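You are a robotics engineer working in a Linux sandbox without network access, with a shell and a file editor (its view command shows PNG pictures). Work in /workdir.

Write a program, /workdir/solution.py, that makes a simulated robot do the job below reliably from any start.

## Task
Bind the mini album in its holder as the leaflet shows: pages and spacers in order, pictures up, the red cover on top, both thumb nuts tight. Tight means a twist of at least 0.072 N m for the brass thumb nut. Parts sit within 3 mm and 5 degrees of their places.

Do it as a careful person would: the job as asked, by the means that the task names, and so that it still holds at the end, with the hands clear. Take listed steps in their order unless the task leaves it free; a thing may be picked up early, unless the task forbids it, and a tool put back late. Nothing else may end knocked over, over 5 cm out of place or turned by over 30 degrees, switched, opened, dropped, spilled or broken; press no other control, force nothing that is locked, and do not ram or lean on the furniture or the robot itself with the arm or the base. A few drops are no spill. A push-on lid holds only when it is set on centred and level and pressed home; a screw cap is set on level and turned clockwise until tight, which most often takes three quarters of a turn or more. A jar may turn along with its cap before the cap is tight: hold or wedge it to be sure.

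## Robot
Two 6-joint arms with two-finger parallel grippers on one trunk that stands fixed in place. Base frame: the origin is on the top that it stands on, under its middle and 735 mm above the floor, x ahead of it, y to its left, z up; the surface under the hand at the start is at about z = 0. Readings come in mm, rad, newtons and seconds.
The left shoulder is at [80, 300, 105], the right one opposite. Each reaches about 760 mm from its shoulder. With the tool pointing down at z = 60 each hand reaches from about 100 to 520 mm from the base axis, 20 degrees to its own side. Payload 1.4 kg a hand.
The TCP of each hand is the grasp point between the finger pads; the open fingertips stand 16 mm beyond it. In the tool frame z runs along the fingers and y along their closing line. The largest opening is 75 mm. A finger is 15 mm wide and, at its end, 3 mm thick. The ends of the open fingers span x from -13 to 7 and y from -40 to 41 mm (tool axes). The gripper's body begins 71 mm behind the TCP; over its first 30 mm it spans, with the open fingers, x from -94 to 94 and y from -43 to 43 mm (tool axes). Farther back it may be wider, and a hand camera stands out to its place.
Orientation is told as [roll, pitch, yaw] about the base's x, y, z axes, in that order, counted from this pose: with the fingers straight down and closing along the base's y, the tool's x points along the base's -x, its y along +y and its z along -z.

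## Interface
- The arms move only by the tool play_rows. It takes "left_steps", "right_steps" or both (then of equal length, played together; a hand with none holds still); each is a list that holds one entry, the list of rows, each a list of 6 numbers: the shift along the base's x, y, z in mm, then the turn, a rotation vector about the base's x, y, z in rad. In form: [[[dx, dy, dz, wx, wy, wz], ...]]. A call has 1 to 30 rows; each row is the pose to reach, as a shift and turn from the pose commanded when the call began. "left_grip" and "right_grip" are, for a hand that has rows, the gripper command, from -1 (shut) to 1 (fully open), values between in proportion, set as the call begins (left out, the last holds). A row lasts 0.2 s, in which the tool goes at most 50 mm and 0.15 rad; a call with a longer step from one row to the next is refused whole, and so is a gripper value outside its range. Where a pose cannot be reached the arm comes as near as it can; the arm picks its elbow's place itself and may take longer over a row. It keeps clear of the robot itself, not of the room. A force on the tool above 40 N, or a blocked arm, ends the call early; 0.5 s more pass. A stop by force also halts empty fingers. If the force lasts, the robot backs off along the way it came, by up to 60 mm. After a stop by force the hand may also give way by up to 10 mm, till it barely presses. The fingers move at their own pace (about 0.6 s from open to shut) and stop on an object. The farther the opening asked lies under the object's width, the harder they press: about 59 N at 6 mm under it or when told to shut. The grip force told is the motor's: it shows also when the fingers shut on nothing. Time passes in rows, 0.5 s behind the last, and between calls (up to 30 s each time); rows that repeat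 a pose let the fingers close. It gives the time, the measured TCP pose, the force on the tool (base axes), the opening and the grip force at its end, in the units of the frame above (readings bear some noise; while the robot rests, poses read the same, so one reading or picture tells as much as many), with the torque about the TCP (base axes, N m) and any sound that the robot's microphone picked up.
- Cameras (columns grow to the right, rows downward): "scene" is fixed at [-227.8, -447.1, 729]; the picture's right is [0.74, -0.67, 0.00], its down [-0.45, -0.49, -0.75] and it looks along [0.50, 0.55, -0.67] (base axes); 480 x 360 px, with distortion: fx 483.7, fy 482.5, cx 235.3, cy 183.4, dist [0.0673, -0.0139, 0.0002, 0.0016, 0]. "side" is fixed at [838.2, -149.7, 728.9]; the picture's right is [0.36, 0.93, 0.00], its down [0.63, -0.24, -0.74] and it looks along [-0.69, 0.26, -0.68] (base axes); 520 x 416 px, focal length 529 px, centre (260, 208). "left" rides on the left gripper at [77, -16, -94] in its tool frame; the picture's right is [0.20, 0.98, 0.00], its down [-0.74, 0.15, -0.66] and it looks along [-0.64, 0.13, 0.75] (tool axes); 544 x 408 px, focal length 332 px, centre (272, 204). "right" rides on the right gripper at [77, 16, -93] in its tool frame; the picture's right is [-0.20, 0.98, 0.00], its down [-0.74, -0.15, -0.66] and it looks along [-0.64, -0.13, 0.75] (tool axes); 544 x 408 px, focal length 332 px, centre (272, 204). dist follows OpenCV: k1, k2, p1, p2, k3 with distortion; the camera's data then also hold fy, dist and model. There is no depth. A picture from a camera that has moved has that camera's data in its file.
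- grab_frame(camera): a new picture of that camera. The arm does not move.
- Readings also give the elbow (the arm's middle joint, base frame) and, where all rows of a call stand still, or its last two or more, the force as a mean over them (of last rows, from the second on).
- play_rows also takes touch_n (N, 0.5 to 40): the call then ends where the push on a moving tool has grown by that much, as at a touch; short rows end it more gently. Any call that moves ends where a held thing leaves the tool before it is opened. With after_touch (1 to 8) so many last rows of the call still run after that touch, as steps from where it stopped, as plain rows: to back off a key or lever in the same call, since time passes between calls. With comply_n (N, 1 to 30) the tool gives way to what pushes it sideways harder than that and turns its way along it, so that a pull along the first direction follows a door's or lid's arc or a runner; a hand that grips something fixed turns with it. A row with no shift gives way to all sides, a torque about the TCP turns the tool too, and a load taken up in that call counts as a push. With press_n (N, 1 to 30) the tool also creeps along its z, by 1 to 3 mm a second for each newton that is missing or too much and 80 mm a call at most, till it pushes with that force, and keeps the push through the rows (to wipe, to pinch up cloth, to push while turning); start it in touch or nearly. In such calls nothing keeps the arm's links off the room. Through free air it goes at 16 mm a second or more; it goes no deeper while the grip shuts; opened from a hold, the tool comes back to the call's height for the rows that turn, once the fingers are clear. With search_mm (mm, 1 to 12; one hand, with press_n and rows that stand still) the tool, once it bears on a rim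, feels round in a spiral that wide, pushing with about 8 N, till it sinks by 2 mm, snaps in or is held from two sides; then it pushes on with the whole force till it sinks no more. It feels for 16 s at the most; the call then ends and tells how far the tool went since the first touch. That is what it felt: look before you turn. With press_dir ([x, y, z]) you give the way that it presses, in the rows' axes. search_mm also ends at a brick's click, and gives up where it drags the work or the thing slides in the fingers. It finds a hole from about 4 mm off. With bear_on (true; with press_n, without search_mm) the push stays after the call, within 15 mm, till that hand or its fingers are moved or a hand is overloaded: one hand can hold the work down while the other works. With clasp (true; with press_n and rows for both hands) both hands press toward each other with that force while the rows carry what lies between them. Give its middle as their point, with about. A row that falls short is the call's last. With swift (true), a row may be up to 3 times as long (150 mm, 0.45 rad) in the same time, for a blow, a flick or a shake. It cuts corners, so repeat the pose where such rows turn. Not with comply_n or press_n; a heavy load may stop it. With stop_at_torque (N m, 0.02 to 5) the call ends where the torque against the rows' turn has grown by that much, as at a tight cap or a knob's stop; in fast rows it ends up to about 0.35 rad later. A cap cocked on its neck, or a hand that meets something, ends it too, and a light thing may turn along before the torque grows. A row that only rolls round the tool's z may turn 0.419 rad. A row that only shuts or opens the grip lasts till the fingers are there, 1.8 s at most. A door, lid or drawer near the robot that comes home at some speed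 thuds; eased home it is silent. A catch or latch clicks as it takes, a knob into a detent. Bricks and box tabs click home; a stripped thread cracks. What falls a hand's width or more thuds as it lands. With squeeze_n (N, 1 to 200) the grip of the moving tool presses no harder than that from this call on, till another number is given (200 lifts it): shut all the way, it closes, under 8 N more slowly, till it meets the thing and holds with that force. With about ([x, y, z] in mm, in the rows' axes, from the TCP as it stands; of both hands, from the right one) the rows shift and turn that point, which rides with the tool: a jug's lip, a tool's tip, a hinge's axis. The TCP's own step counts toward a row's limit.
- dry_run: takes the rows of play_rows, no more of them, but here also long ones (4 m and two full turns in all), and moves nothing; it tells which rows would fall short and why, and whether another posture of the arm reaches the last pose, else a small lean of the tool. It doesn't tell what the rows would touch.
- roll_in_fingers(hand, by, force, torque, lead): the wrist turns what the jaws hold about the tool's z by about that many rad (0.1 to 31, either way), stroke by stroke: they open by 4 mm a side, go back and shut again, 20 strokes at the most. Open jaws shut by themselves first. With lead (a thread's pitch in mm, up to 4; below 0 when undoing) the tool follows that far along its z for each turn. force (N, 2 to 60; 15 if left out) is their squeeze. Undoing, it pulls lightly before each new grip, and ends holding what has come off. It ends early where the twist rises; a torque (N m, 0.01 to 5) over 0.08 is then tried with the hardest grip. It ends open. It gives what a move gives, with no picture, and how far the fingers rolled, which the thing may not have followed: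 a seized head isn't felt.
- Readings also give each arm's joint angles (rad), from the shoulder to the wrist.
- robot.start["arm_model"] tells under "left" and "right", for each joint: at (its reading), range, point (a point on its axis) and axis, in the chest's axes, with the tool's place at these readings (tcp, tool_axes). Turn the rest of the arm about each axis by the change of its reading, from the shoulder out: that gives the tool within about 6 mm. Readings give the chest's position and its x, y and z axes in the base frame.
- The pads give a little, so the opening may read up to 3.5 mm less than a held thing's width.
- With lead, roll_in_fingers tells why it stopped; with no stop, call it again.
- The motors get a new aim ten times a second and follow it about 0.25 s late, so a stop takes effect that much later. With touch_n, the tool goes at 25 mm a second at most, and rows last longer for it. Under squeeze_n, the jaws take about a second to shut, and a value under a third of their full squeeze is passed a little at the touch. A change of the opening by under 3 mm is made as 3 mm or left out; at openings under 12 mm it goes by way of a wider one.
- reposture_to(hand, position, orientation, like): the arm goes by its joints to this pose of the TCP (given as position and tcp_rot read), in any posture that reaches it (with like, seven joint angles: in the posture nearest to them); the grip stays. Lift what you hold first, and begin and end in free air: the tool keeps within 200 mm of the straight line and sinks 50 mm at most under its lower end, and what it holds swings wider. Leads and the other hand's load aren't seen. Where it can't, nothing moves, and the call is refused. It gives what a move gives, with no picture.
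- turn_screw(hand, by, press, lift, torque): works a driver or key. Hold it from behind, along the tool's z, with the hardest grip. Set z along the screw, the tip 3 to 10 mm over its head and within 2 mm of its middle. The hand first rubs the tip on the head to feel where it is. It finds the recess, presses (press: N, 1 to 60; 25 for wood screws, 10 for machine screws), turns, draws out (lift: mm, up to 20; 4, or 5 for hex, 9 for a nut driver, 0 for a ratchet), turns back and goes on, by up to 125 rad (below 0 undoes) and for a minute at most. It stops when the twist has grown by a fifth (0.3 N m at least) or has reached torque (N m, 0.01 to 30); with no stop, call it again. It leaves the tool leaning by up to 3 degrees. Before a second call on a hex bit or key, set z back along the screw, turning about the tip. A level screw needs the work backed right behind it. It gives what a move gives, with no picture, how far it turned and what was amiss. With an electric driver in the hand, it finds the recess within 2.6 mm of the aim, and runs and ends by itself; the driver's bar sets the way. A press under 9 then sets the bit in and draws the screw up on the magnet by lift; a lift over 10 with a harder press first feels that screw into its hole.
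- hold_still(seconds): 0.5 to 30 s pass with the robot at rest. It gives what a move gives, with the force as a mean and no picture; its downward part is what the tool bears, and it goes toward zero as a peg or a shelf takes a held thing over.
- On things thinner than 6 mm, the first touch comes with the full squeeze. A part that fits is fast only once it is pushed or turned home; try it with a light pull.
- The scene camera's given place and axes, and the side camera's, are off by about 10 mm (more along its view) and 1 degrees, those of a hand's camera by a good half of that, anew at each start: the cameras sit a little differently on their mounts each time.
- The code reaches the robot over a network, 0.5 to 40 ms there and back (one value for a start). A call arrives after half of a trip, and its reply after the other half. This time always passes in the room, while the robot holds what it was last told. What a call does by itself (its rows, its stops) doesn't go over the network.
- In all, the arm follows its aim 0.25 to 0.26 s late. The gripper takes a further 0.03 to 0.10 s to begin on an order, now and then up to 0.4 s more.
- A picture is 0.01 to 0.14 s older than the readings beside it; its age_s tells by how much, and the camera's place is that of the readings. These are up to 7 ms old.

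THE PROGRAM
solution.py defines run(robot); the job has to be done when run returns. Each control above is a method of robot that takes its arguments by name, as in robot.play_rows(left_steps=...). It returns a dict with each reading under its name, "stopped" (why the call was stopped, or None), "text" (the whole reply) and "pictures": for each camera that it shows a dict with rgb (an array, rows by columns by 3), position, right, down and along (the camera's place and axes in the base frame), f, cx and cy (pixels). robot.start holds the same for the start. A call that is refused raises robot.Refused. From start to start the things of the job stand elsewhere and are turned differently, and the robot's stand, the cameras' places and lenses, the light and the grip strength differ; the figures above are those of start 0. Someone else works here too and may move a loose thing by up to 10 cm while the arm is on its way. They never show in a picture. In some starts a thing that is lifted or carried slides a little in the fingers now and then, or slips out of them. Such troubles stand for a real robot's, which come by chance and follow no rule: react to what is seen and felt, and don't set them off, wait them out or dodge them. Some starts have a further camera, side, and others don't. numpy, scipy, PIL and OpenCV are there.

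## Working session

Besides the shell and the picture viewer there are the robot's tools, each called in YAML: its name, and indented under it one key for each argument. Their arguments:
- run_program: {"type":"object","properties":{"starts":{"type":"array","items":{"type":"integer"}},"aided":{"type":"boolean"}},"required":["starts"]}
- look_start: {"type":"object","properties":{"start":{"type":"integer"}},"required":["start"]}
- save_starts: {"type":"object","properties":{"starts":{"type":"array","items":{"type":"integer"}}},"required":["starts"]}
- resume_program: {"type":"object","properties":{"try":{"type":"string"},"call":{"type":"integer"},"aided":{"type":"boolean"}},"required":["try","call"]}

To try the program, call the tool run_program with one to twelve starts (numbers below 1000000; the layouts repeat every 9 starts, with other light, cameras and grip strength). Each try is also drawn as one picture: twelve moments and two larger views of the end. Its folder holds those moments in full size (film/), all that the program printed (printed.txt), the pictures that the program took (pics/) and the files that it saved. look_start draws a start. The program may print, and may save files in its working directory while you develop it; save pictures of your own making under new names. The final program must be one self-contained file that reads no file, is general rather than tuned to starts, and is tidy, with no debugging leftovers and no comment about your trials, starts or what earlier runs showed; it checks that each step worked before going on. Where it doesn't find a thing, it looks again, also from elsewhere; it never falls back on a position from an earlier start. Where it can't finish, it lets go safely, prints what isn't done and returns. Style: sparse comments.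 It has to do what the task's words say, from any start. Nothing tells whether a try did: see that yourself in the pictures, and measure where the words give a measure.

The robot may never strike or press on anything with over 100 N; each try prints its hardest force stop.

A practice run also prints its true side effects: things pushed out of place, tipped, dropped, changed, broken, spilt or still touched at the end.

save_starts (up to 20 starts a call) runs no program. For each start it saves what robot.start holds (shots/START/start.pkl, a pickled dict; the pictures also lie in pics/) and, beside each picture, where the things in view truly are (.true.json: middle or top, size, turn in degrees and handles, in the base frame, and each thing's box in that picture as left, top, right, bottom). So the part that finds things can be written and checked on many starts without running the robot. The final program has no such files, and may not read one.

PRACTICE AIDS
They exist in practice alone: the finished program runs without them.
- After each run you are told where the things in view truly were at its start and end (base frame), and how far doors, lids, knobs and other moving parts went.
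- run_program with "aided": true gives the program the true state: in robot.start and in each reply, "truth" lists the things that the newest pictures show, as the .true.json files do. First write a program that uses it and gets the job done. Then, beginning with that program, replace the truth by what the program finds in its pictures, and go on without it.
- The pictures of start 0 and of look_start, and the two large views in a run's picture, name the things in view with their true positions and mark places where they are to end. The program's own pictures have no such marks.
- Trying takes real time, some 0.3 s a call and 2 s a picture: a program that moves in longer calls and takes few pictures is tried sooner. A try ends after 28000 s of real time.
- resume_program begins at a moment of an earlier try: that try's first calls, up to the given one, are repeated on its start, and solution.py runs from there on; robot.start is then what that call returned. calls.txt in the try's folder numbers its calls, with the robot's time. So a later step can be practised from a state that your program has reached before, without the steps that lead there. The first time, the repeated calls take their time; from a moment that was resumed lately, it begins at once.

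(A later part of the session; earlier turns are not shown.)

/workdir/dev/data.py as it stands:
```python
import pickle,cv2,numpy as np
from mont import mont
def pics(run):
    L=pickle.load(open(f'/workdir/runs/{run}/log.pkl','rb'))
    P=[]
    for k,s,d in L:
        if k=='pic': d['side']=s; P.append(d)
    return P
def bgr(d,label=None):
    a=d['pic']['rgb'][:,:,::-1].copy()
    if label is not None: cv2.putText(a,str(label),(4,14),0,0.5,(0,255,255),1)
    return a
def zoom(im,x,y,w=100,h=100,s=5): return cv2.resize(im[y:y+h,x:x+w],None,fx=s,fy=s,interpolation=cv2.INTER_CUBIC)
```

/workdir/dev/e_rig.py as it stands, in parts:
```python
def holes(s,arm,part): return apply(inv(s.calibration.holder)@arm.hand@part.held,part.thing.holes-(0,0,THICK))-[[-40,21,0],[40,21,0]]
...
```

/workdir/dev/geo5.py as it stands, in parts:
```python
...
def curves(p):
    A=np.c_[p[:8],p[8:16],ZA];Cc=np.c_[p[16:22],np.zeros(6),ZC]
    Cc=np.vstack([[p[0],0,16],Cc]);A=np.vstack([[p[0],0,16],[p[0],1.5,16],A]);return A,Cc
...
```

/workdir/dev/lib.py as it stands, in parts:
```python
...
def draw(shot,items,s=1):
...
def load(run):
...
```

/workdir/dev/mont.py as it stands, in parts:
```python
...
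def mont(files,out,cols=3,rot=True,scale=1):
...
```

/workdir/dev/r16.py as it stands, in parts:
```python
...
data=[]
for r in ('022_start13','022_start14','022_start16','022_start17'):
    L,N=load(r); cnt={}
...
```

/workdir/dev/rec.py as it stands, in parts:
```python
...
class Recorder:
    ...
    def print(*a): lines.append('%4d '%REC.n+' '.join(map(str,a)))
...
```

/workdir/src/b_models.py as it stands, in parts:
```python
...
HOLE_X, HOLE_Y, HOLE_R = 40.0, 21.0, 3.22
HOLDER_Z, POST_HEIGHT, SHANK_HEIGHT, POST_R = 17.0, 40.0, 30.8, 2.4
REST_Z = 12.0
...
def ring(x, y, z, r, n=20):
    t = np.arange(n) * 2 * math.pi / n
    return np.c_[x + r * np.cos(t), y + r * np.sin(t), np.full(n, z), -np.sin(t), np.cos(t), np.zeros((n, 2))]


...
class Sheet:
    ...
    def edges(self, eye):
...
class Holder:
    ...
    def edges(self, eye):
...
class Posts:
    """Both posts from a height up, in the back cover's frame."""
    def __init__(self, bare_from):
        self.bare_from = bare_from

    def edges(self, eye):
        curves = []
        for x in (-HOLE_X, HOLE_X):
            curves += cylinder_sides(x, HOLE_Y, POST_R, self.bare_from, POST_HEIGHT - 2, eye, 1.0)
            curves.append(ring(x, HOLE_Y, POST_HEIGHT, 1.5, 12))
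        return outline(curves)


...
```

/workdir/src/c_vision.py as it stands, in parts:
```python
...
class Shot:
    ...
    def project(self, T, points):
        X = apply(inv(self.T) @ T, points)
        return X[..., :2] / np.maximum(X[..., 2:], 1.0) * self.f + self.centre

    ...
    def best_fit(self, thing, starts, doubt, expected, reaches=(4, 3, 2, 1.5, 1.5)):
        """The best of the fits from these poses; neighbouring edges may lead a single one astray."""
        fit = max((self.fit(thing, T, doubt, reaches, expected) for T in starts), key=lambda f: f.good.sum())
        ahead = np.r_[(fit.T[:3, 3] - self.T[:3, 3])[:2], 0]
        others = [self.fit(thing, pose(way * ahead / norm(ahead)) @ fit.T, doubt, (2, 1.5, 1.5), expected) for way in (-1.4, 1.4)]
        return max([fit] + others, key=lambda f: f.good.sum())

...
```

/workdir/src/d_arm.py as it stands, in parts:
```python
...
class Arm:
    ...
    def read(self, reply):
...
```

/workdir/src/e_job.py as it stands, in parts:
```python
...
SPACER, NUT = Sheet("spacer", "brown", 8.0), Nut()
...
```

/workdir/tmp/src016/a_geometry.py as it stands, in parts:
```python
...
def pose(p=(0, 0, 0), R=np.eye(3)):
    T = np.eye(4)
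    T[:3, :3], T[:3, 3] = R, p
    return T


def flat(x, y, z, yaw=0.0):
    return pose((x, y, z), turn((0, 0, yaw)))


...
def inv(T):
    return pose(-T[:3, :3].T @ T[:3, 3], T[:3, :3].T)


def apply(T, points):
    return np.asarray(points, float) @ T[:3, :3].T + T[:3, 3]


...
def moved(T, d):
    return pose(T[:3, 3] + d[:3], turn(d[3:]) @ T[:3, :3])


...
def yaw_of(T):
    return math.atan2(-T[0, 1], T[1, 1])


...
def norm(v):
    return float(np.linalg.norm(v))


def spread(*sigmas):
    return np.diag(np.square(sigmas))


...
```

View /workdir/tmp/a.png

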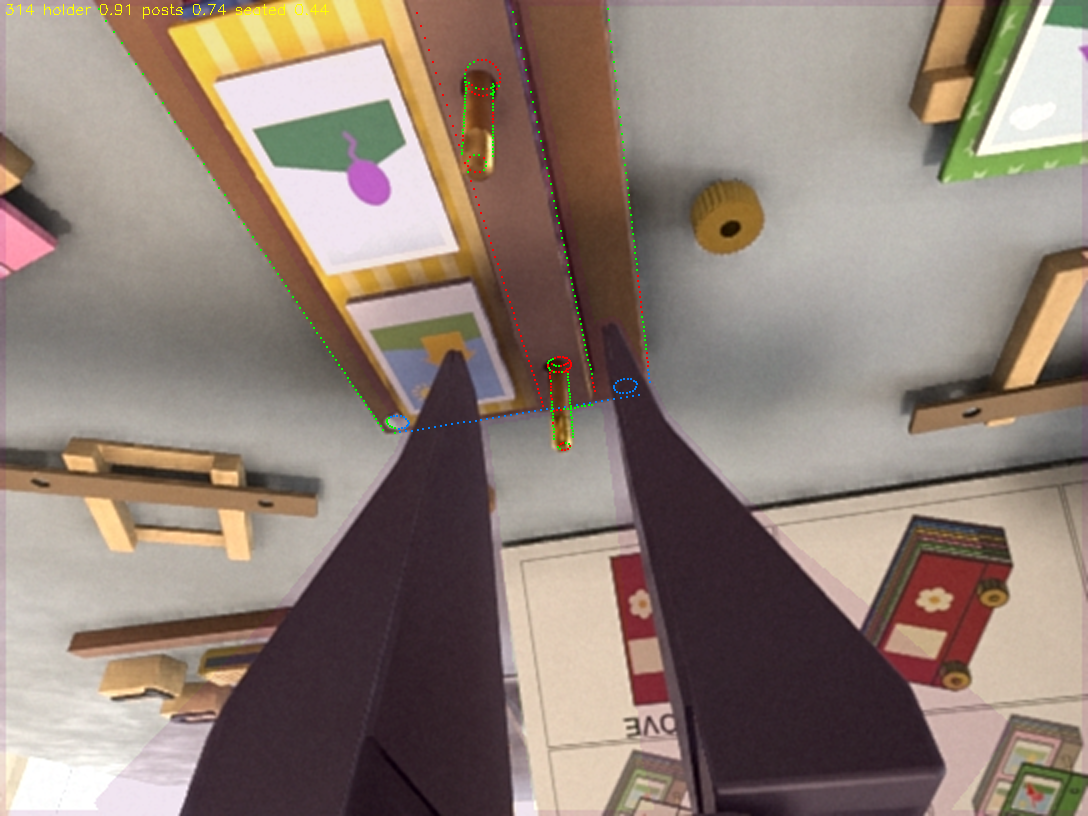

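```bash
cd /workdir/dev; python3 - <<'E'
from lib import *
ims=[]
for r in ('022_start13','022_start14','022_start16','022_start17'):
    L,N=load(r); P=[d for d in N if d['tag']=='posts']
    hi=[d for d in P if d['thing'].bare_from>33]; lo=[d for d in P if d['thing'].bare_from<33]
    for d in lo[2:3]+lo[9:10]+hi[::max(1,len(hi)//2)][:2]:
        sh=d['shot'];T=d['fit'].T
        for x in (-40,40):
            uv=sh.project(T,[[x,21,38]])[0]; s=7
            raw=np.pad(draw(sh,[],s),((600,600),(600,600),(0,0))); 
            e=Posts(34).edges(apply(inv(T),sh.T[:3,3])); e=np.vstack([e[:,:3],ring(x,21,38,2.4,16)[:,:3]])
            for i,u in enumerate((sh.project(T,e)+.5)*s-.5+600):
                a,b=np.round(u).astype(int)
                if 0<a<raw.shape[1] and 0<b<raw.shape[0]: raw[b:b+2,a:a+2]=(0,255,0) if i<len(e)-16 else (255,255,0)
            a,b=(uv*s).astype(int)+600; b=max(b,600)
            o=raw[b-100:b+100,a-95:a+95].copy(); cv2.putText(o,'%d %.2f'%(d['n'],d['fit'].support),(4,14),0,0.5,(0,255,255),1); ims.append(o)
mont(ims,'/workdir/tmp/a.png',8,False)
E
```

```text
(no output)
```

View /workdir/tmp/a.png

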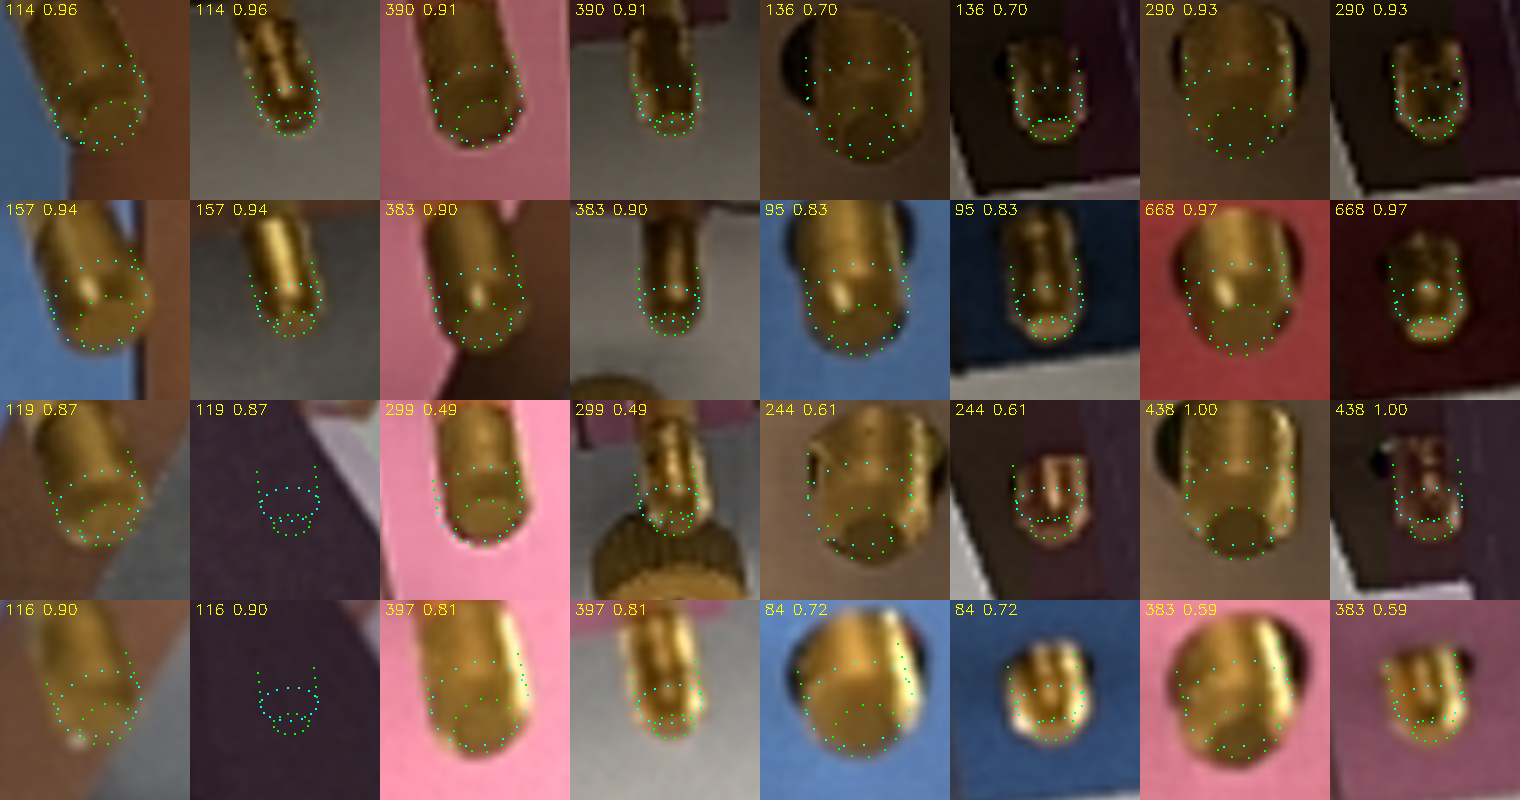

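```bash
cd /workdir && python3 - <<'E'
p='src/b_models.py';t=open(p).read()
t=t.replace("""            curves.append(ring(x, HOLE_Y, POST_HEIGHT, 1.5, 12))
""","""            shoulder, tip = ring(x, HOLE_Y, POST_HEIGHT - 2, POST_R, 36), ring(x, HOLE_Y, POST_HEIGHT, TIP_R, 36)
            lean = (tip[:, :2] - (x, HOLE_Y)) / TIP_R @ ((x, HOLE_Y) - eye[:2]) * 2 / (eye[2] - POST_HEIGHT)
            curves.append(np.where(lean[:, None] > POST_R - TIP_R, tip, shoulder)[lean > 0])
""").replace("HOLDER_Z, POST_HEIGHT, SHANK_HEIGHT, POST_R = 17.0, 40.0, 30.8, 2.4","HOLDER_Z, POST_HEIGHT, SHANK_HEIGHT, POST_R, TIP_R = 17.0, 40.0, 30.8, 2.4, 1.5")
open(p,'w').write(t)
E
cd dev; cat > r17.py <<'E'
import lib
from lib import *
rows=[]
for r in ('022_start11','022_start13','022_start14','022_start16','022_start17'):
    L,N=load(r); out={}
    for l in open(f'/workdir/runs/{r}/out.txt'):
        if ' at [' in l:
            v=[float(x) for x in l.split('[')[1].split(']')[0].split()]; out[int(l.split()[0])]=(np.array(v).reshape(2,3),'dipped' in l)
    H={d['n']:d for d in N if d['tag']=='held'}
    prev=None
    for n,(v,dipped) in out.items():
        d=H[n]; th=d['thing']
        if th is not NUT and v[:,2].max()<35:
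            sh=d['shot']; f=sh.best_fit(th,[d['fit'].T],th.in_grip,d['fit'].T@inv(moved(np.eye(4),d['off']))); 
            old=d['fit'].T
            # back cover frame as believed then
            yaw=math.atan2(v[1,1]-v[0,1],80); tilt=(v[1,2]-v[0,2])/80
            c=apply(old,th.holes.mean(0)); B=flat(*c,yaw_of(old)-yaw)@pose(-(v.mean(0)+(0,21,3)))
            p=sh.best_fit(Posts(v[:,2].max()+3.5),[B],spread(0.8,0.8,0.3,0.004,0.004,0.004),B,(3,2,1.5,1.5))
            off=apply(inv(p.T)@f.T,th.holes-(0,0,3))-[[-40,21,0],[40,21,0]]
            state='free' if not dipped else 'through' if v[:,2].max()<29.8 else 'caught' if v[:,2].min()<31.4 or prev is not None and prev<35 else 'free'
            rows.append((state,r[-2:],n,th.name,d['arm'],p.support,p.visible,v,off))
        prev=v[:,2].max()
for s in ('caught','through'):
    print(s)
    for x in rows:
        if x[0]==s and not (x[1]=='14' and x[2]>650): print('  ',*x[1:3],x[3][:3],x[4][0],'%.2f %.2f'%x[5:7],'old %.2f new %.2f'%(np.linalg.norm(x[7][:,:2],axis=1).max(),np.linalg.norm(x[8][:,:2],axis=1).max()),x[7][:,:2].mean(0),x[8][:,:2].mean(0),x[8][:,2])
print(np.mean([x[5] for x in rows]),np.percentile([x[5] for x in rows],[5,25,50]))
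D=np.array([x[8].mean(0)-x[7].mean(0) for x in rows]);print(D.mean(0),D.std(0))
E
python3 r17.py
```

```text
/workdir/src/b_models.py:21: RuntimeWarning: invalid value encountered in divide
  return np.c_[points, np.tile((b - a) / norm(b - a), (n, 1)), np.full(n, thin)]
Traceback (most recent call last):
  File "/workdir/dev/r17.py", line 19, in <module>
    p=sh.best_fit(Posts(v[:,2].max()+3.5),[B],spread(0.8,0.8,0.3,0.004,0.004,0.004),B,(3,2,1.5,1.5))
  File "/workdir/src/c_vision.py", line 121, in best_fit
    fit = max((self.fit(thing, T, doubt, reaches, expected) for T in starts), key=lambda f: f.good.sum())
  File "/workdir/src/c_vision.py", line 121, in <genexpr>
    fit = max((self.fit(thing, T, doubt, reaches, expected) for T in starts), key=lambda f: f.good.sum())
               ~~~~~~~~^^^^^^^^^^^^^^^^^^^^^^^^^^^^^^^^^^^^
  File "/workdir/src/c_vision.py", line 106, in fit
    edges = thing.edges(apply(inv(T), self.T[:3, 3]))
  File "/workdir/src/b_models.py", line 117, in edges
    curves += cylinder_sides(x, HOLE_Y, POST_R, self.bare_from, POST_HEIGHT - 2, eye, 1.0)
              ~~~~~~~~~~~~~~^^^^^^^^^^^^^^^^^^^^^^^^^^^^^^^^^^^^^^^^^^^^^^^^^^^^^^^^^^^^^^
  File "/workdir/src/b_models.py", line 47, in cylinder_sides
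    return [line((*foot, z0), (*foot, z1), step=step) for foot in feet]
            ~~~~^^^^^^^^^^^^^^^^^^^^^^^^^^^^^^^^^^^^^
  File "/workdir/src/b_models.py", line 19, in line
    n = max(2, int(norm(b - a) / step))
               ~~~^^^^^^^^^^^^^^^^^^^^
ValueError: cannot convert float NaN to integer
```

```bash
cd /workdir && sed -i 's/        self.bare_from = bare_from/        self.bare_from = min(bare_from, POST_HEIGHT - 3)/' src/b_models.py && cd dev && python3 r17.py
```

```text
caught
   13 136 spa r 1.00 0.91 old 0.58 new 0.68 [ 0.3 -0.5] [-0.14 -0.62] [31.59 31.14]
   13 270 spa r 0.98 0.93 old 1.32 new 0.14 [ 1.3  -0.05] [-0.02  0.07] [31.61 31.44]
   13 284 spa r 0.98 0.93 old 0.36 new 0.23 [0.2  0.15] [0.12 0.04] [31.6  31.35]
   13 290 spa r 1.00 0.93 old 0.73 new 0.14 [-0.7   0.15] [0.08 0.02] [31.69 31.33]
   13 303 spa r 0.98 0.93 old 0.57 new 0.20 [-0.4  0.4] [-0.06  0.16] [31.75 31.4 ]
   13 309 spa r 0.95 0.93 old 0.32 new 0.16 [-0.1   0.25] [-0.04  0.09] [31.74 31.41]
   13 319 spa r 0.95 0.93 old 0.41 new 0.12 [-0.1  0.4] [0.01 0.11] [31.8  31.42]
   13 325 spa r 1.00 0.93 old 0.32 new 0.14 [-0.1   0.25] [0.1  0.09] [31.74 31.44]
   13 331 spa r 1.00 0.93 old 0.63 new 0.11 [-0.6  0.2] [-0.08  0.01] [31.89 31.45]
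   14 95 blu r 0.96 1.00 old 0.30 new 0.52 [-0.3  0. ] [-0.47  0.23] [29.9  28.71]
   14 224 spa r 0.92 0.50 old 1.08 new 1.08 [-1.  -0.4] [-0.92 -0.51] [31.35 31.06]
   14 509 spa r 0.96 0.50 old 0.64 new 0.97 [-0.5   0.35] [-0.9   0.32] [30.72 30.39]
   14 625 red r 0.92 1.00 old 0.82 new 0.75 [0.2 0.8] [0.02 0.74] [30.05 29.97]
   14 648 red r 0.94 1.00 old 0.54 new 0.70 [-0.2   0.45] [0.66 0.21] [30.83 31.01]
   16 244 spa r 0.56 0.57 old 0.86 new 0.88 [0.5  0.55] [0.4  0.66] [32.   32.79]
   17 257 spa r 0.80 0.68 old 0.70 new 0.79 [0.  0.7] [-0.44  0.65] [32.51 32.83]
   17 266 spa r 0.82 0.64 old 0.50 new 0.62 [-0.3  0.4] [-0.58  0.22] [32.49 32.65]
   17 270 spa r 0.79 0.64 old 0.67 new 0.72 [-0.3   0.55] [-0.63  0.29] [32.48 32.6 ]
   17 276 spa r 0.82 0.64 old 0.63 new 0.70 [-0.2   0.55] [-0.61  0.31] [32.51 32.56]
   17 283 spa r 0.86 0.64 old 0.63 new 0.67 [-0.2  0.6] [-0.57  0.34] [32.49 32.47]
   17 289 spa r 0.86 0.64 old 0.63 new 0.67 [-0.2  0.6] [-0.57  0.33] [32.48 32.35]
   17 296 spa r 0.74 0.70 old 0.71 new 0.84 [-0.1  0.7] [-0.11  0.82] [32.49 32.26]
   17 303 spa r 0.68 0.70 old 0.81 new 0.90 [-0.1  0.8] [-0.08  0.89] [32.45 32.08]
   17 349 pin r 0.79 1.00 old 0.10 new 0.97 [ 0.  -0.1] [-0.96 -0.15] [31.17 30.99]
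   17 362 pin r 0.81 1.00 old 0.28 new 0.75 [0.2 0.2] [-0.74  0.08] [31.  30.9]
   17 531 spa l 0.76 0.57 old 0.95 new 0.76 [ 0.3 -0.8] [-0.11 -0.63] [32.42 32.47]
   17 535 spa l 0.84 0.57 old 1.17 new 0.73 [ 0.4 -0.9] [-0.02 -0.52] [32.58 32.19]
   17 596 tit l 0.57 1.00 old 0.81 new 1.00 [-0.4  -0.65] [ 0.24 -0.95] [33.17 31.12]
   17 614 tit l 0.66 1.00 old 0.86 new 0.54 [-0.45 -0.7 ] [ 0.43 -0.28] [33.68 31.17]
   17 624 tit l 0.68 1.00 old 0.63 new 0.79 [-0.2 -0.6] [ 0.58 -0.51] [31.96 31.51]
   17 630 tit l 0.68 1.00 old 0.73 new 0.80 [-0.2  -0.65] [ 0.55 -0.52] [32.28 31.43]
   17 642 tit l 0.66 1.00 old 0.20 new 0.70 [ 0.  -0.2] [ 0.7  -0.03] [32.45 31.34]
   17 652 tit l 0.61 1.00 old 0.50 new 0.51 [-0.4 -0.3] [0.49 0.07] [32.88 30.94]
   17 728 red r 0.85 1.00 old 0.36 new 0.56 [ 0.3 -0.2] [-0.24 -0.48] [29.8  28.62]
   17 756 red r 0.96 1.00 old 0.89 new 0.64 [0.4 0.7] [0.15 0.54] [31.12 30.83]
   17 774 red r 0.85 1.00 old 1.08 new 1.51 [-0.9  -0.55] [-1.08 -0.98] [31.27 30.76]
through
   11 102 blu r 0.96 1.00 old 0.45 new 0.92 [-0.2  -0.35] [-0.38 -0.83] [28.93 28.61]
   11 165 spa l 0.93 0.68 old 0.86 new 0.70 [-0.5  0.6] [-0.61  0.28] [27.97 27.75]
   13 84 blu r 0.93 1.00 old 0.57 new 0.72 [-0.4  -0.35] [-0.49 -0.47] [28.75 28.68]
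   13 154 spa r 0.92 0.83 old 0.22 new 0.69 [-0.2 -0.1] [-0.49 -0.49] [28.31 27.63]
   13 205 yel l 0.92 0.80 old 0.91 new 0.85 [-0.1  0.9] [-0.46  0.69] [27.08 26.56]
   13 343 spa r 0.89 0.88 old 0.45 new 0.25 [-0.4 -0.2] [-0.12 -0.21] [28.3  27.65]
   13 385 pin r 0.95 1.00 old 0.90 new 0.42 [ 0.   -0.85] [-0.38 -0.1 ] [27.12 26.28]
   13 427 spa l 1.00 0.88 old 0.32 new 0.30 [0.3 0. ] [-0.25  0.11] [29.09 27.9 ]
   13 468 gre l 0.91 0.90 old 0.73 new 0.27 [-0.7  0.1] [-0.25  0.03] [28.55 28.36]
   13 511 spa l 0.98 0.86 old 0.78 new 0.63 [-0.6   0.35] [-0.34  0.41] [28.73 28.75]
   13 673 tit l 1.00 0.50 old 1.82 new 1.47 [-1.8  -0.25] [-1.41 -0.17] [28.77 27.68]
   13 724 red r 0.89 1.00 old 0.41 new 0.58 [-0.4  -0.05] [-0.57 -0.04] [29.02 28.61]
   14 129 blu r 0.92 1.00 old 0.58 new 0.46 [ 0.3  -0.45] [ 0.23 -0.32] [27.53 26.08]
   14 251 spa r 0.87 0.50 old 0.32 new 1.00 [-0.05 -0.3 ] [ 0.76 -0.64] [27.99 27.58]
   14 294 yel l 0.87 0.77 old 0.54 new 0.81 [-0.2   0.45] [-0.62  0.41] [28.03 27.75]
   14 347 spa l 0.80 0.50 old 1.14 new 0.87 [-0.9   0.65] [-0.6  0.6] [27.88 26.83]
   14 378 pin l 0.85 0.71 old 0.58 new 0.54 [-0.3  0.4] [-0.41  0.22] [28.64 27.65]
   14 429 spa l 0.83 0.50 old 0.81 new 0.87 [-0.7  0.4] [-0.48  0.72] [28.52 27.  ]
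   14 470 gre l 0.95 0.73 old 0.14 new 0.50 [-0.1  0.1] [-0.41  0.25] [28.65 28.22]
   14 533 spa r 0.88 0.50 old 0.86 new 0.64 [ 0.7  -0.45] [ 0.23 -0.55] [27.3  27.46]
   14 580 tit l 0.88 1.00 old 0.30 new 0.82 [0.  0.3] [-0.76  0.31] [28.67 28.22]
   16 99 blu r 0.89 1.00 old 1.17 new 1.24 [-1.  -0.6] [-1.01 -0.69] [24.78 24.53]
   16 147 spa l 0.95 0.71 old 0.42 new 0.35 [-0.3   0.25] [0.01 0.31] [28.64 28.68]
   16 190 yel l 0.98 0.83 old 0.22 new 0.60 [-0.2  -0.05] [-0.5  -0.22] [29.57 28.94]
   16 256 spa r 0.93 0.50 old 0.40 new 0.38 [0.   0.35] [-0.37 -0.03] [28.87 29.34]
   16 294 pin r 0.88 1.00 old 0.28 new 0.78 [-0.2   0.15] [-0.77  0.1 ] [28.99 28.64]
   16 353 spa l 0.95 0.70 old 0.67 new 0.58 [-0.3   0.55] [-0.39  0.35] [27.85 26.4 ]
   16 389 gre l 1.00 0.79 old 0.32 new 0.50 [-0.3   0.05] [-0.49  0.03] [28.64 28.41]
   16 450 spa r 1.00 0.52 old 0.91 new 0.36 [-0.9  0. ] [-0.35  0.01] [28.26 27.8 ]
   16 485 tit l 0.75 0.80 old 0.51 new 0.97 [-0.5   0.05] [-0.93  0.14] [27.74 26.98]
   16 525 red r 0.98 1.00 old 0.58 new 0.57 [-0.3  0.5] [-0.4   0.41] [29.59 29.41]
   17 92 blu r 0.92 1.00 old 1.00 new 1.32 [-0.8  -0.55] [-1.03 -0.78] [24.97 23.78]
   17 133 spa l 0.93 0.50 old 0.89 new 1.13 [-0.4  0.8] [-0.58  0.96] [27.68 27.18]
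   17 177 yel l 0.75 0.85 old 0.92 new 1.16 [-0.7   0.55] [-1.15  0.15] [28.07 27.43]
   17 309 spa r 0.82 0.61 old 0.32 new 0.79 [-0.3   0.05] [-0.76 -0.19] [29.23 28.66]
   17 392 pin r 0.73 1.00 old 0.89 new 0.68 [ 0.4 -0.8] [-0.19 -0.66] [29.07 28.71]
   17 427 spa r 0.71 0.61 old 0.57 new 1.01 [-0.4  0.4] [-1.    0.14] [28.95 28.64]
   17 487 gre l 0.91 1.00 old 0.61 new 0.32 [-0.6  -0.05] [-0.18  0.25] [28.55 29.44]
   17 552 spa l 0.96 0.50 old 0.76 new 1.40 [-0.7   0.25] [-1.17  0.76] [29.38 27.93]
   17 687 tit l 0.82 1.00 old 0.76 new 1.21 [-0.3  -0.55] [ 0.11 -1.11] [29.62 28.63]
   17 786 red r 0.84 1.00 old 0.36 new 0.41 [0.3  0.15] [ 0.28 -0.21] [28.82 28.66]
0.8881163674250977 [0.72 0.84 0.91]
[-0.04 -0.01 -0.03] [0.51 0.21 0.09]
```

```bash
cd /workdir; awk '$1>=211 && $1<=345' runs/022_start13/out.txt | grep -v excess | cut -c1-110 | head -60; cd dev; python3 - <<'E'
from lib import *
for r,a,b in (('022_start13',260,345),('022_start17',250,310)):
    L,N=load(r)
    for d in N:
        if d['tag']=='held' and a<d['n']<b:
            print(d['n'],[(t['centre'],t['foot_top_z'],t['tilt']) for t in d['truth'] if ('chipboard' in t['name'] and t['centre'][2]>40) or 'back' in t['name']],d['off']*[1,1,1,1e3,1e3,1e3], round(d['fit'].support,2))
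E
```

```text
 211    plan cost 0.3 crowding 0.0 yaw 1.79
 211 spacer right [-8.   0.  -3.4] 0.2
 227    grasp error [ 0.7 -0.3  0.7  0.5  6.4 -1.6]
 228    gap 15.0 30.1
 234    posts 0.95 1.0 [-0.1  0.1  0.4]
 238    at [ 1.2  0.2 44.   1.2  0.1 45. ] [-1.5 -3.8 -1.2] 
 240    at [ 0.7  0.4 44.3  0.7  0.4 45.1] [-0.8  0.1 -0.5] 
 242    at [ 0.3  0.6 44.3  0.3  0.6 44.9] [-0.1  1.2  0.5] 
 245    at [-0.5 -0.8 32.7 -0.5 -0.7 32.2] [-1.5 -4.5 -0.8] dipped
 245    posts 0.96 0.84 [-0.2  0.1  0.2]
 253    at [-0.3  0.8 33.  -0.3  0.9 32.5] [0.9 1.8 0.7] 
 253    posts 0.94 1.0 [-0.1  0.1 -0.1]
 255    at [-0.4  0.9 32.9 -0.4  1.  32.4] [-0.6 -0.1 -0.7] 
 255    posts 0.88 1.0 [-0.1  0.1 -0.3]
 258    at [-0.8  0.5 32.4 -0.8  0.5 32.9] [-1.  -1.3 -1. ] 
 258    posts 0.9 0.97 [-0.1  0.1 -0.7]
 266    at [ 0.4  0.3 32.8  0.4  0.3 33. ] [-0.5 -1.7 -0.3] 
 266    posts 0.6 0.94 [-0.1  0.1 -0.9]
 270    at [ 1.3 -0.2 32.5  1.3  0.1 31.4] [-1.  -1.4  2.3] dipped
 270    posts 0.93 0.94 [-0.   0.1 -0.9]
 277    at [-0.5  0.3 32.5 -0.5  0.3 31.8] [ 1.1  1.1 -0.3] 
 277    posts 0.8 0.94 [ 0.   0.1 -1. ]
 280    at [ 0.2  0.1 32.2  0.2 -0.2 32.2] [1.5 2.5 1.1] 
 280    posts 0.87 0.94 [ 0.1  0.  -1.3]
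 284    at [ 0.2  0.3 31.7  0.2 -0.  31.5] [-2.  -3.5  1.7] dipped
 284    posts 0.9 0.94 [ 0.2  0.  -1.3]
 286    at [ 0.2  0.1 32.   0.2 -0.1 31.7] [0.8 1.7 0.2] 
 286    posts 0.93 0.94 [ 0.3  0.  -1.8]
 290    at [-0.7  0.2 31.2 -0.7  0.1 31.7] [-1.9 -3.6  2. ] dipped
 290    posts 0.93 0.94 [ 0.2  0.1 -1.7]
 299    at [-0.4  0.3 32.2 -0.4  0.3 32. ] [ 0.8  1.7 -1.3] 
 299    posts 0.8 0.94 [ 0.3  0.1 -1.9]
 303    at [-0.4  0.4 31.7 -0.4  0.4 31.5] [-1.4 -3.3  0.7] dipped
 303    posts 0.77 0.94 [ 0.3  0.2 -1.9]
 305    at [-0.1  0.2 32.  -0.1  0.2 31.9] [0.4 2.1 0.6] 
 305    posts 0.73 0.94 [ 0.3  0.2 -2.2]
 309    at [-0.1  0.3 31.7 -0.1  0.2 31.6] [-3.4 -4.8  0.8] dipped
 309    posts 0.87 0.94 [ 0.3  0.2 -2. ]
 311    at [-0.5  0.1 32.1 -0.5  0.2 31.8] [-0.4  1.  -1.2] 
 311    posts 0.9 0.94 [ 0.3  0.2 -1.9]
 315    at [-0.   0.1 32.2 -0.   0.1 32.1] [1.6 4.1 0.1] 
 315    posts 0.93 0.94 [ 0.3  0.1 -1.8]
 319    at [-0.1  0.4 31.8 -0.1  0.4 31.5] [-2.8 -5.4  1.1] dipped
 319    posts 0.93 0.94 [ 0.3  0.2 -1.8]
 321    at [-0.1 -0.2 32.3 -0.1  0.3 32. ] [-1.7 -2.4 -1.1] 
 321    posts 0.83 0.94 [ 0.3  0.2 -1.9]
 325    at [-0.1  0.2 31.8 -0.1  0.3 31.6] [-1.9 -3.4  2.8] dipped
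 325    posts 0.83 0.94 [ 0.3  0.3 -1.9]
 327    at [ 0.   0.1 32.   0.   0.1 31.7] [-0.2  0.9 -0.4] 
 327    posts 0.9 0.94 [ 0.3  0.2 -2. ]
 331    at [-0.6  0.2 31.8 -0.6  0.2 31.5] [-3.1 -5.2  1.1] dipped
 331    posts 0.67 0.94 [ 0.3  0.3 -2. ]
 337    at [ 1.  -0.  32.8  1.   0.3 31.6] [-0.9  0.1  0.2] 
 337    posts 0.87 0.94 [ 0.3  0.3 -2. ]
 339    at [-0.2  0.1 32.3 -0.2  0.3 32. ] [ 0.7  1.5 -1.5] 
 339    posts 0.77 0.94 [ 0.3  0.3 -2.1]
 343    at [-0.4 -0.2 28.4 -0.4 -0.2 27.6] [-3.2 -4.  -0.5] dipped
 343   through 0 1
 345    low [-0.4 -1.  13.3 -0.4 -0.8 13.1] [1.4 3.7 1.2]
266 [([243.0, 106.0, 51.0], [49.0, 53.0], 1), ([243.0, 85.0, 36.0], [14.0, 57.0], 0)] [-0.14  0.09 -0.08  0.79 -1.67 -2.88] 0.75
270 [([243.0, 106.0, 50.0], [48.0, 51.0], 1), ([242.0, 85.0, 36.0], [14.0, 57.0], 0)] [ 0.92  0.    0.24  0.5  12.43 -1.28] 0.74
277 [([242.0, 106.0, 50.0], [48.0, 52.0], 1), ([242.0, 85.0, 36.0], [14.0, 57.0], 0)] [ 0.12 -0.03  0.05  0.32  4.03  0.73] 0.79
280 [([243.0, 106.0, 50.0], [48.0, 52.0], 1), ([242.0, 85.0, 36.0], [14.0, 57.0], 0)] [-0.17  0.07 -0.08  0.69 -0.42 -2.4 ] 0.77
284 [([243.0, 106.0, 50.0], [48.0, 51.0], 1), ([242.0, 85.0, 36.0], [14.0, 57.0], 0)] [-0.13  0.08 -0.09  0.88 -0.22 -2.9 ] 0.83
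286 [([243.0, 106.0, 50.0], [48.0, 51.0], 1), ([242.0, 85.0, 36.0], [14.0, 57.0], 0)] [-0.16  0.07 -0.07  0.69  0.73 -2.72] 0.82
290 [([243.0, 106.0, 50.0], [48.0, 51.0], 1), ([242.0, 85.0, 36.0], [14.0, 57.0], 0)] [-0.89  0.09 -0.23  0.66 -8.98 -1.88] 0.74
299 [([243.0, 106.0, 50.0], [48.0, 52.0], 1), ([243.0, 85.0, 36.0], [14.0, 57.0], 0)] [-0.12  0.08 -0.14  0.64  0.43 -2.49] 0.81
303 [([243.0, 106.0, 50.0], [48.0, 51.0], 1), ([243.0, 85.0, 36.0], [14.0, 57.0], 0)] [-0.11  0.08 -0.11  0.59  0.23 -2.8 ] 0.76
305 [([243.0, 106.0, 50.0], [48.0, 51.0], 1), ([243.0, 85.0, 36.0], [14.0, 57.0], 0)] [-0.12  0.08 -0.1   0.59  0.37 -2.68] 0.8
309 [([243.0, 106.0, 50.0], [48.0, 51.0], 1), ([243.0, 85.0, 36.0], [14.0, 57.0], 0)] [-0.12  0.08 -0.11  0.54  0.07 -3.01] 0.76
311 [([243.0, 106.0, 50.0], [48.0, 51.0], 1), ([243.0, 85.0, 36.0], [14.0, 57.0], 0)] [-0.16  0.08 -0.06  0.56  0.22 -2.39] 0.76
315 [([243.0, 106.0, 50.0], [48.0, 52.0], 1), ([243.0, 85.0, 36.0], [14.0, 57.0], 0)] [-0.12  0.07 -0.12  0.75 -0.03 -2.64] 0.77
319 [([243.0, 106.0, 50.0], [48.0, 51.0], 1), ([243.0, 85.0, 36.0], [14.0, 57.0], 0)] [-0.14  0.08 -0.08  0.48 -0.78 -2.82] 0.76
321 [([243.0, 106.0, 50.0], [48.0, 52.0], 1), ([243.0, 85.0, 36.0], [14.0, 57.0], 0)] [-0.2  -0.05 -0.02 -0.02  0.02  1.89] 0.73
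325 [([243.0, 106.0, 50.0], [48.0, 51.0], 1), ([243.0, 85.0, 36.0], [14.0, 57.0], 0)] [-0.2   0.08  0.03  0.62 -1.54 -1.83] 0.72
327 [([243.0, 106.0, 50.0], [48.0, 51.0], 1), ([243.0, 85.0, 36.0], [14.0, 57.0], 0)] [-0.16  0.09 -0.04  0.46 -1.97 -2.47] 0.74
331 [([243.0, 106.0, 50.0], [48.0, 51.0], 1), ([243.0, 85.0, 36.0], [14.0, 57.0], 0)] [-0.18  0.09  0.01  0.73 -2.28 -2.26] 0.73
337 [([243.0, 106.0, 50.0], [48.0, 51.0], 0), ([243.0, 85.0, 36.0], [14.0, 57.0], 0)] [ 0.93 -0.01  0.22  0.17 11.07 -0.47] 0.71
339 [([243.0, 106.0, 50.0], [48.0, 51.0], 1), ([243.0, 85.0, 36.0], [14.0, 57.0], 0)] [-0.18  0.06 -0.    0.43 -2.26 -1.39] 0.72
343 [([243.0, 106.0, 46.0], [44.0, 48.0], 0), ([243.0, 85.0, 36.0], [14.0, 57.0], 0)] [-0.18  0.09  0.03  0.53 -2.75 -2.23] 0.79
251 [([242.0, 106.0, 50.0], [48.0, 52.0], 1), ([242.0, 85.0, 36.0], [14.0, 57.0], 0)] [ 0.23  0.1   0.17  0.24 -3.42 -7.88] 0.78
253 [([243.0, 106.0, 50.0], [48.0, 52.0], 1), ([242.0, 85.0, 36.0], [14.0, 57.0], 0)] [ 0.21  0.09  0.16  0.39 -3.9  -7.76] 0.82
257 [([243.0, 106.0, 50.0], [48.0, 52.0], 1), ([242.0, 85.0, 36.0], [14.0, 57.0], 0)] [ 0.23  0.09  0.13 -0.01 -3.84 -7.72] 0.8
262 [([243.0, 106.0, 50.0], [48.0, 52.0], 1), ([242.0, 85.0, 36.0], [14.0, 57.0], 0)] [ 0.23  0.07  0.09  0.62 -2.69 -7.91] 0.8
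266 [([243.0, 106.0, 50.0], [48.0, 52.0], 1), ([242.0, 85.0, 36.0], [14.0, 57.0], 0)] [ 0.23  0.07  0.08  0.74 -2.18 -7.95] 0.79
270 [([243.0, 106.0, 50.0], [48.0, 52.0], 1), ([242.0, 85.0, 36.0], [14.0, 57.0], 0)] [ 0.24  0.07  0.07  0.68 -2.16 -7.45] 0.75
272 [([243.0, 106.0, 50.0], [48.0, 52.0], 1), ([242.0, 85.0, 36.0], [14.0, 57.0], 0)] [ 0.26  0.07  0.04  0.62 -1.82 -7.6 ] 0.79
276 [([243.0, 106.0, 50.0], [48.0, 52.0], 1), ([242.0, 85.0, 36.0], [14.0, 57.0], 0)] [ 0.24  0.08  0.08  0.54 -1.59 -7.47] 0.77
279 [([243.0, 106.0, 50.0], [48.0, 52.0], 1), ([242.0, 85.0, 36.0], [14.0, 57.0], 0)] [ 0.26  0.07  0.06  0.66 -1.1  -7.57] 0.76
283 [([243.0, 106.0, 50.0], [48.0, 52.0], 1), ([242.0, 85.0, 36.0], [14.0, 57.0], 0)] [ 0.27  0.08  0.04  0.53 -0.9  -7.52] 0.75
285 [([243.0, 106.0, 50.0], [48.0, 52.0], 1), ([242.0, 85.0, 36.0], [14.0, 57.0], 0)] [ 0.25  0.08  0.06  0.53 -0.32 -7.58] 0.77
289 [([243.0, 106.0, 50.0], [48.0, 52.0], 1), ([242.0, 85.0, 36.0], [14.0, 57.0], 0)] [ 0.26  0.08  0.04  0.37  0.03 -7.54] 0.75
292 [([243.0, 106.0, 50.0], [48.0, 52.0], 1), ([242.0, 85.0, 36.0], [14.0, 57.0], 0)] [ 0.27  0.08  0.06  0.73 -0.16 -7.47] 0.77
296 [([243.0, 106.0, 50.0], [48.0, 51.0], 1), ([242.0, 85.0, 36.0], [14.0, 57.0], 0)] [ 0.28  0.07  0.04  0.77  0.5  -7.69] 0.78
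299 [([243.0, 106.0, 50.0], [48.0, 51.0], 1), ([242.0, 85.0, 36.0], [14.0, 57.0], 0)] [ 0.27  0.07  0.04  0.64  0.63 -7.71] 0.76
303 [([243.0, 106.0, 50.0], [48.0, 51.0], 1), ([242.0, 85.0, 36.0], [14.0, 57.0], 0)] [ 0.28  0.08  0.04  0.68  0.51 -7.62] 0.82
305 [([243.0, 106.0, 50.0], [48.0, 51.0], 1), ([242.0, 85.0, 36.0], [14.0, 57.0], 0)] [ 0.27  0.08  0.07  0.69  0.96 -7.69] 0.8
307 [([243.0, 106.0, 50.0], [48.0, 51.0], 1), ([242.0, 85.0, 36.0], [14.0, 57.0], 0)] [ 0.26  0.07  0.03  0.67  1.72 -7.94] 0.84
309 [([242.0, 105.0, 46.0], [45.0, 48.0], 0), ([242.0, 85.0, 36.0], [14.0, 57.0], 0)] [ 0.26  0.1   0.09  0.61  0.59 -7.37] 0.83
```

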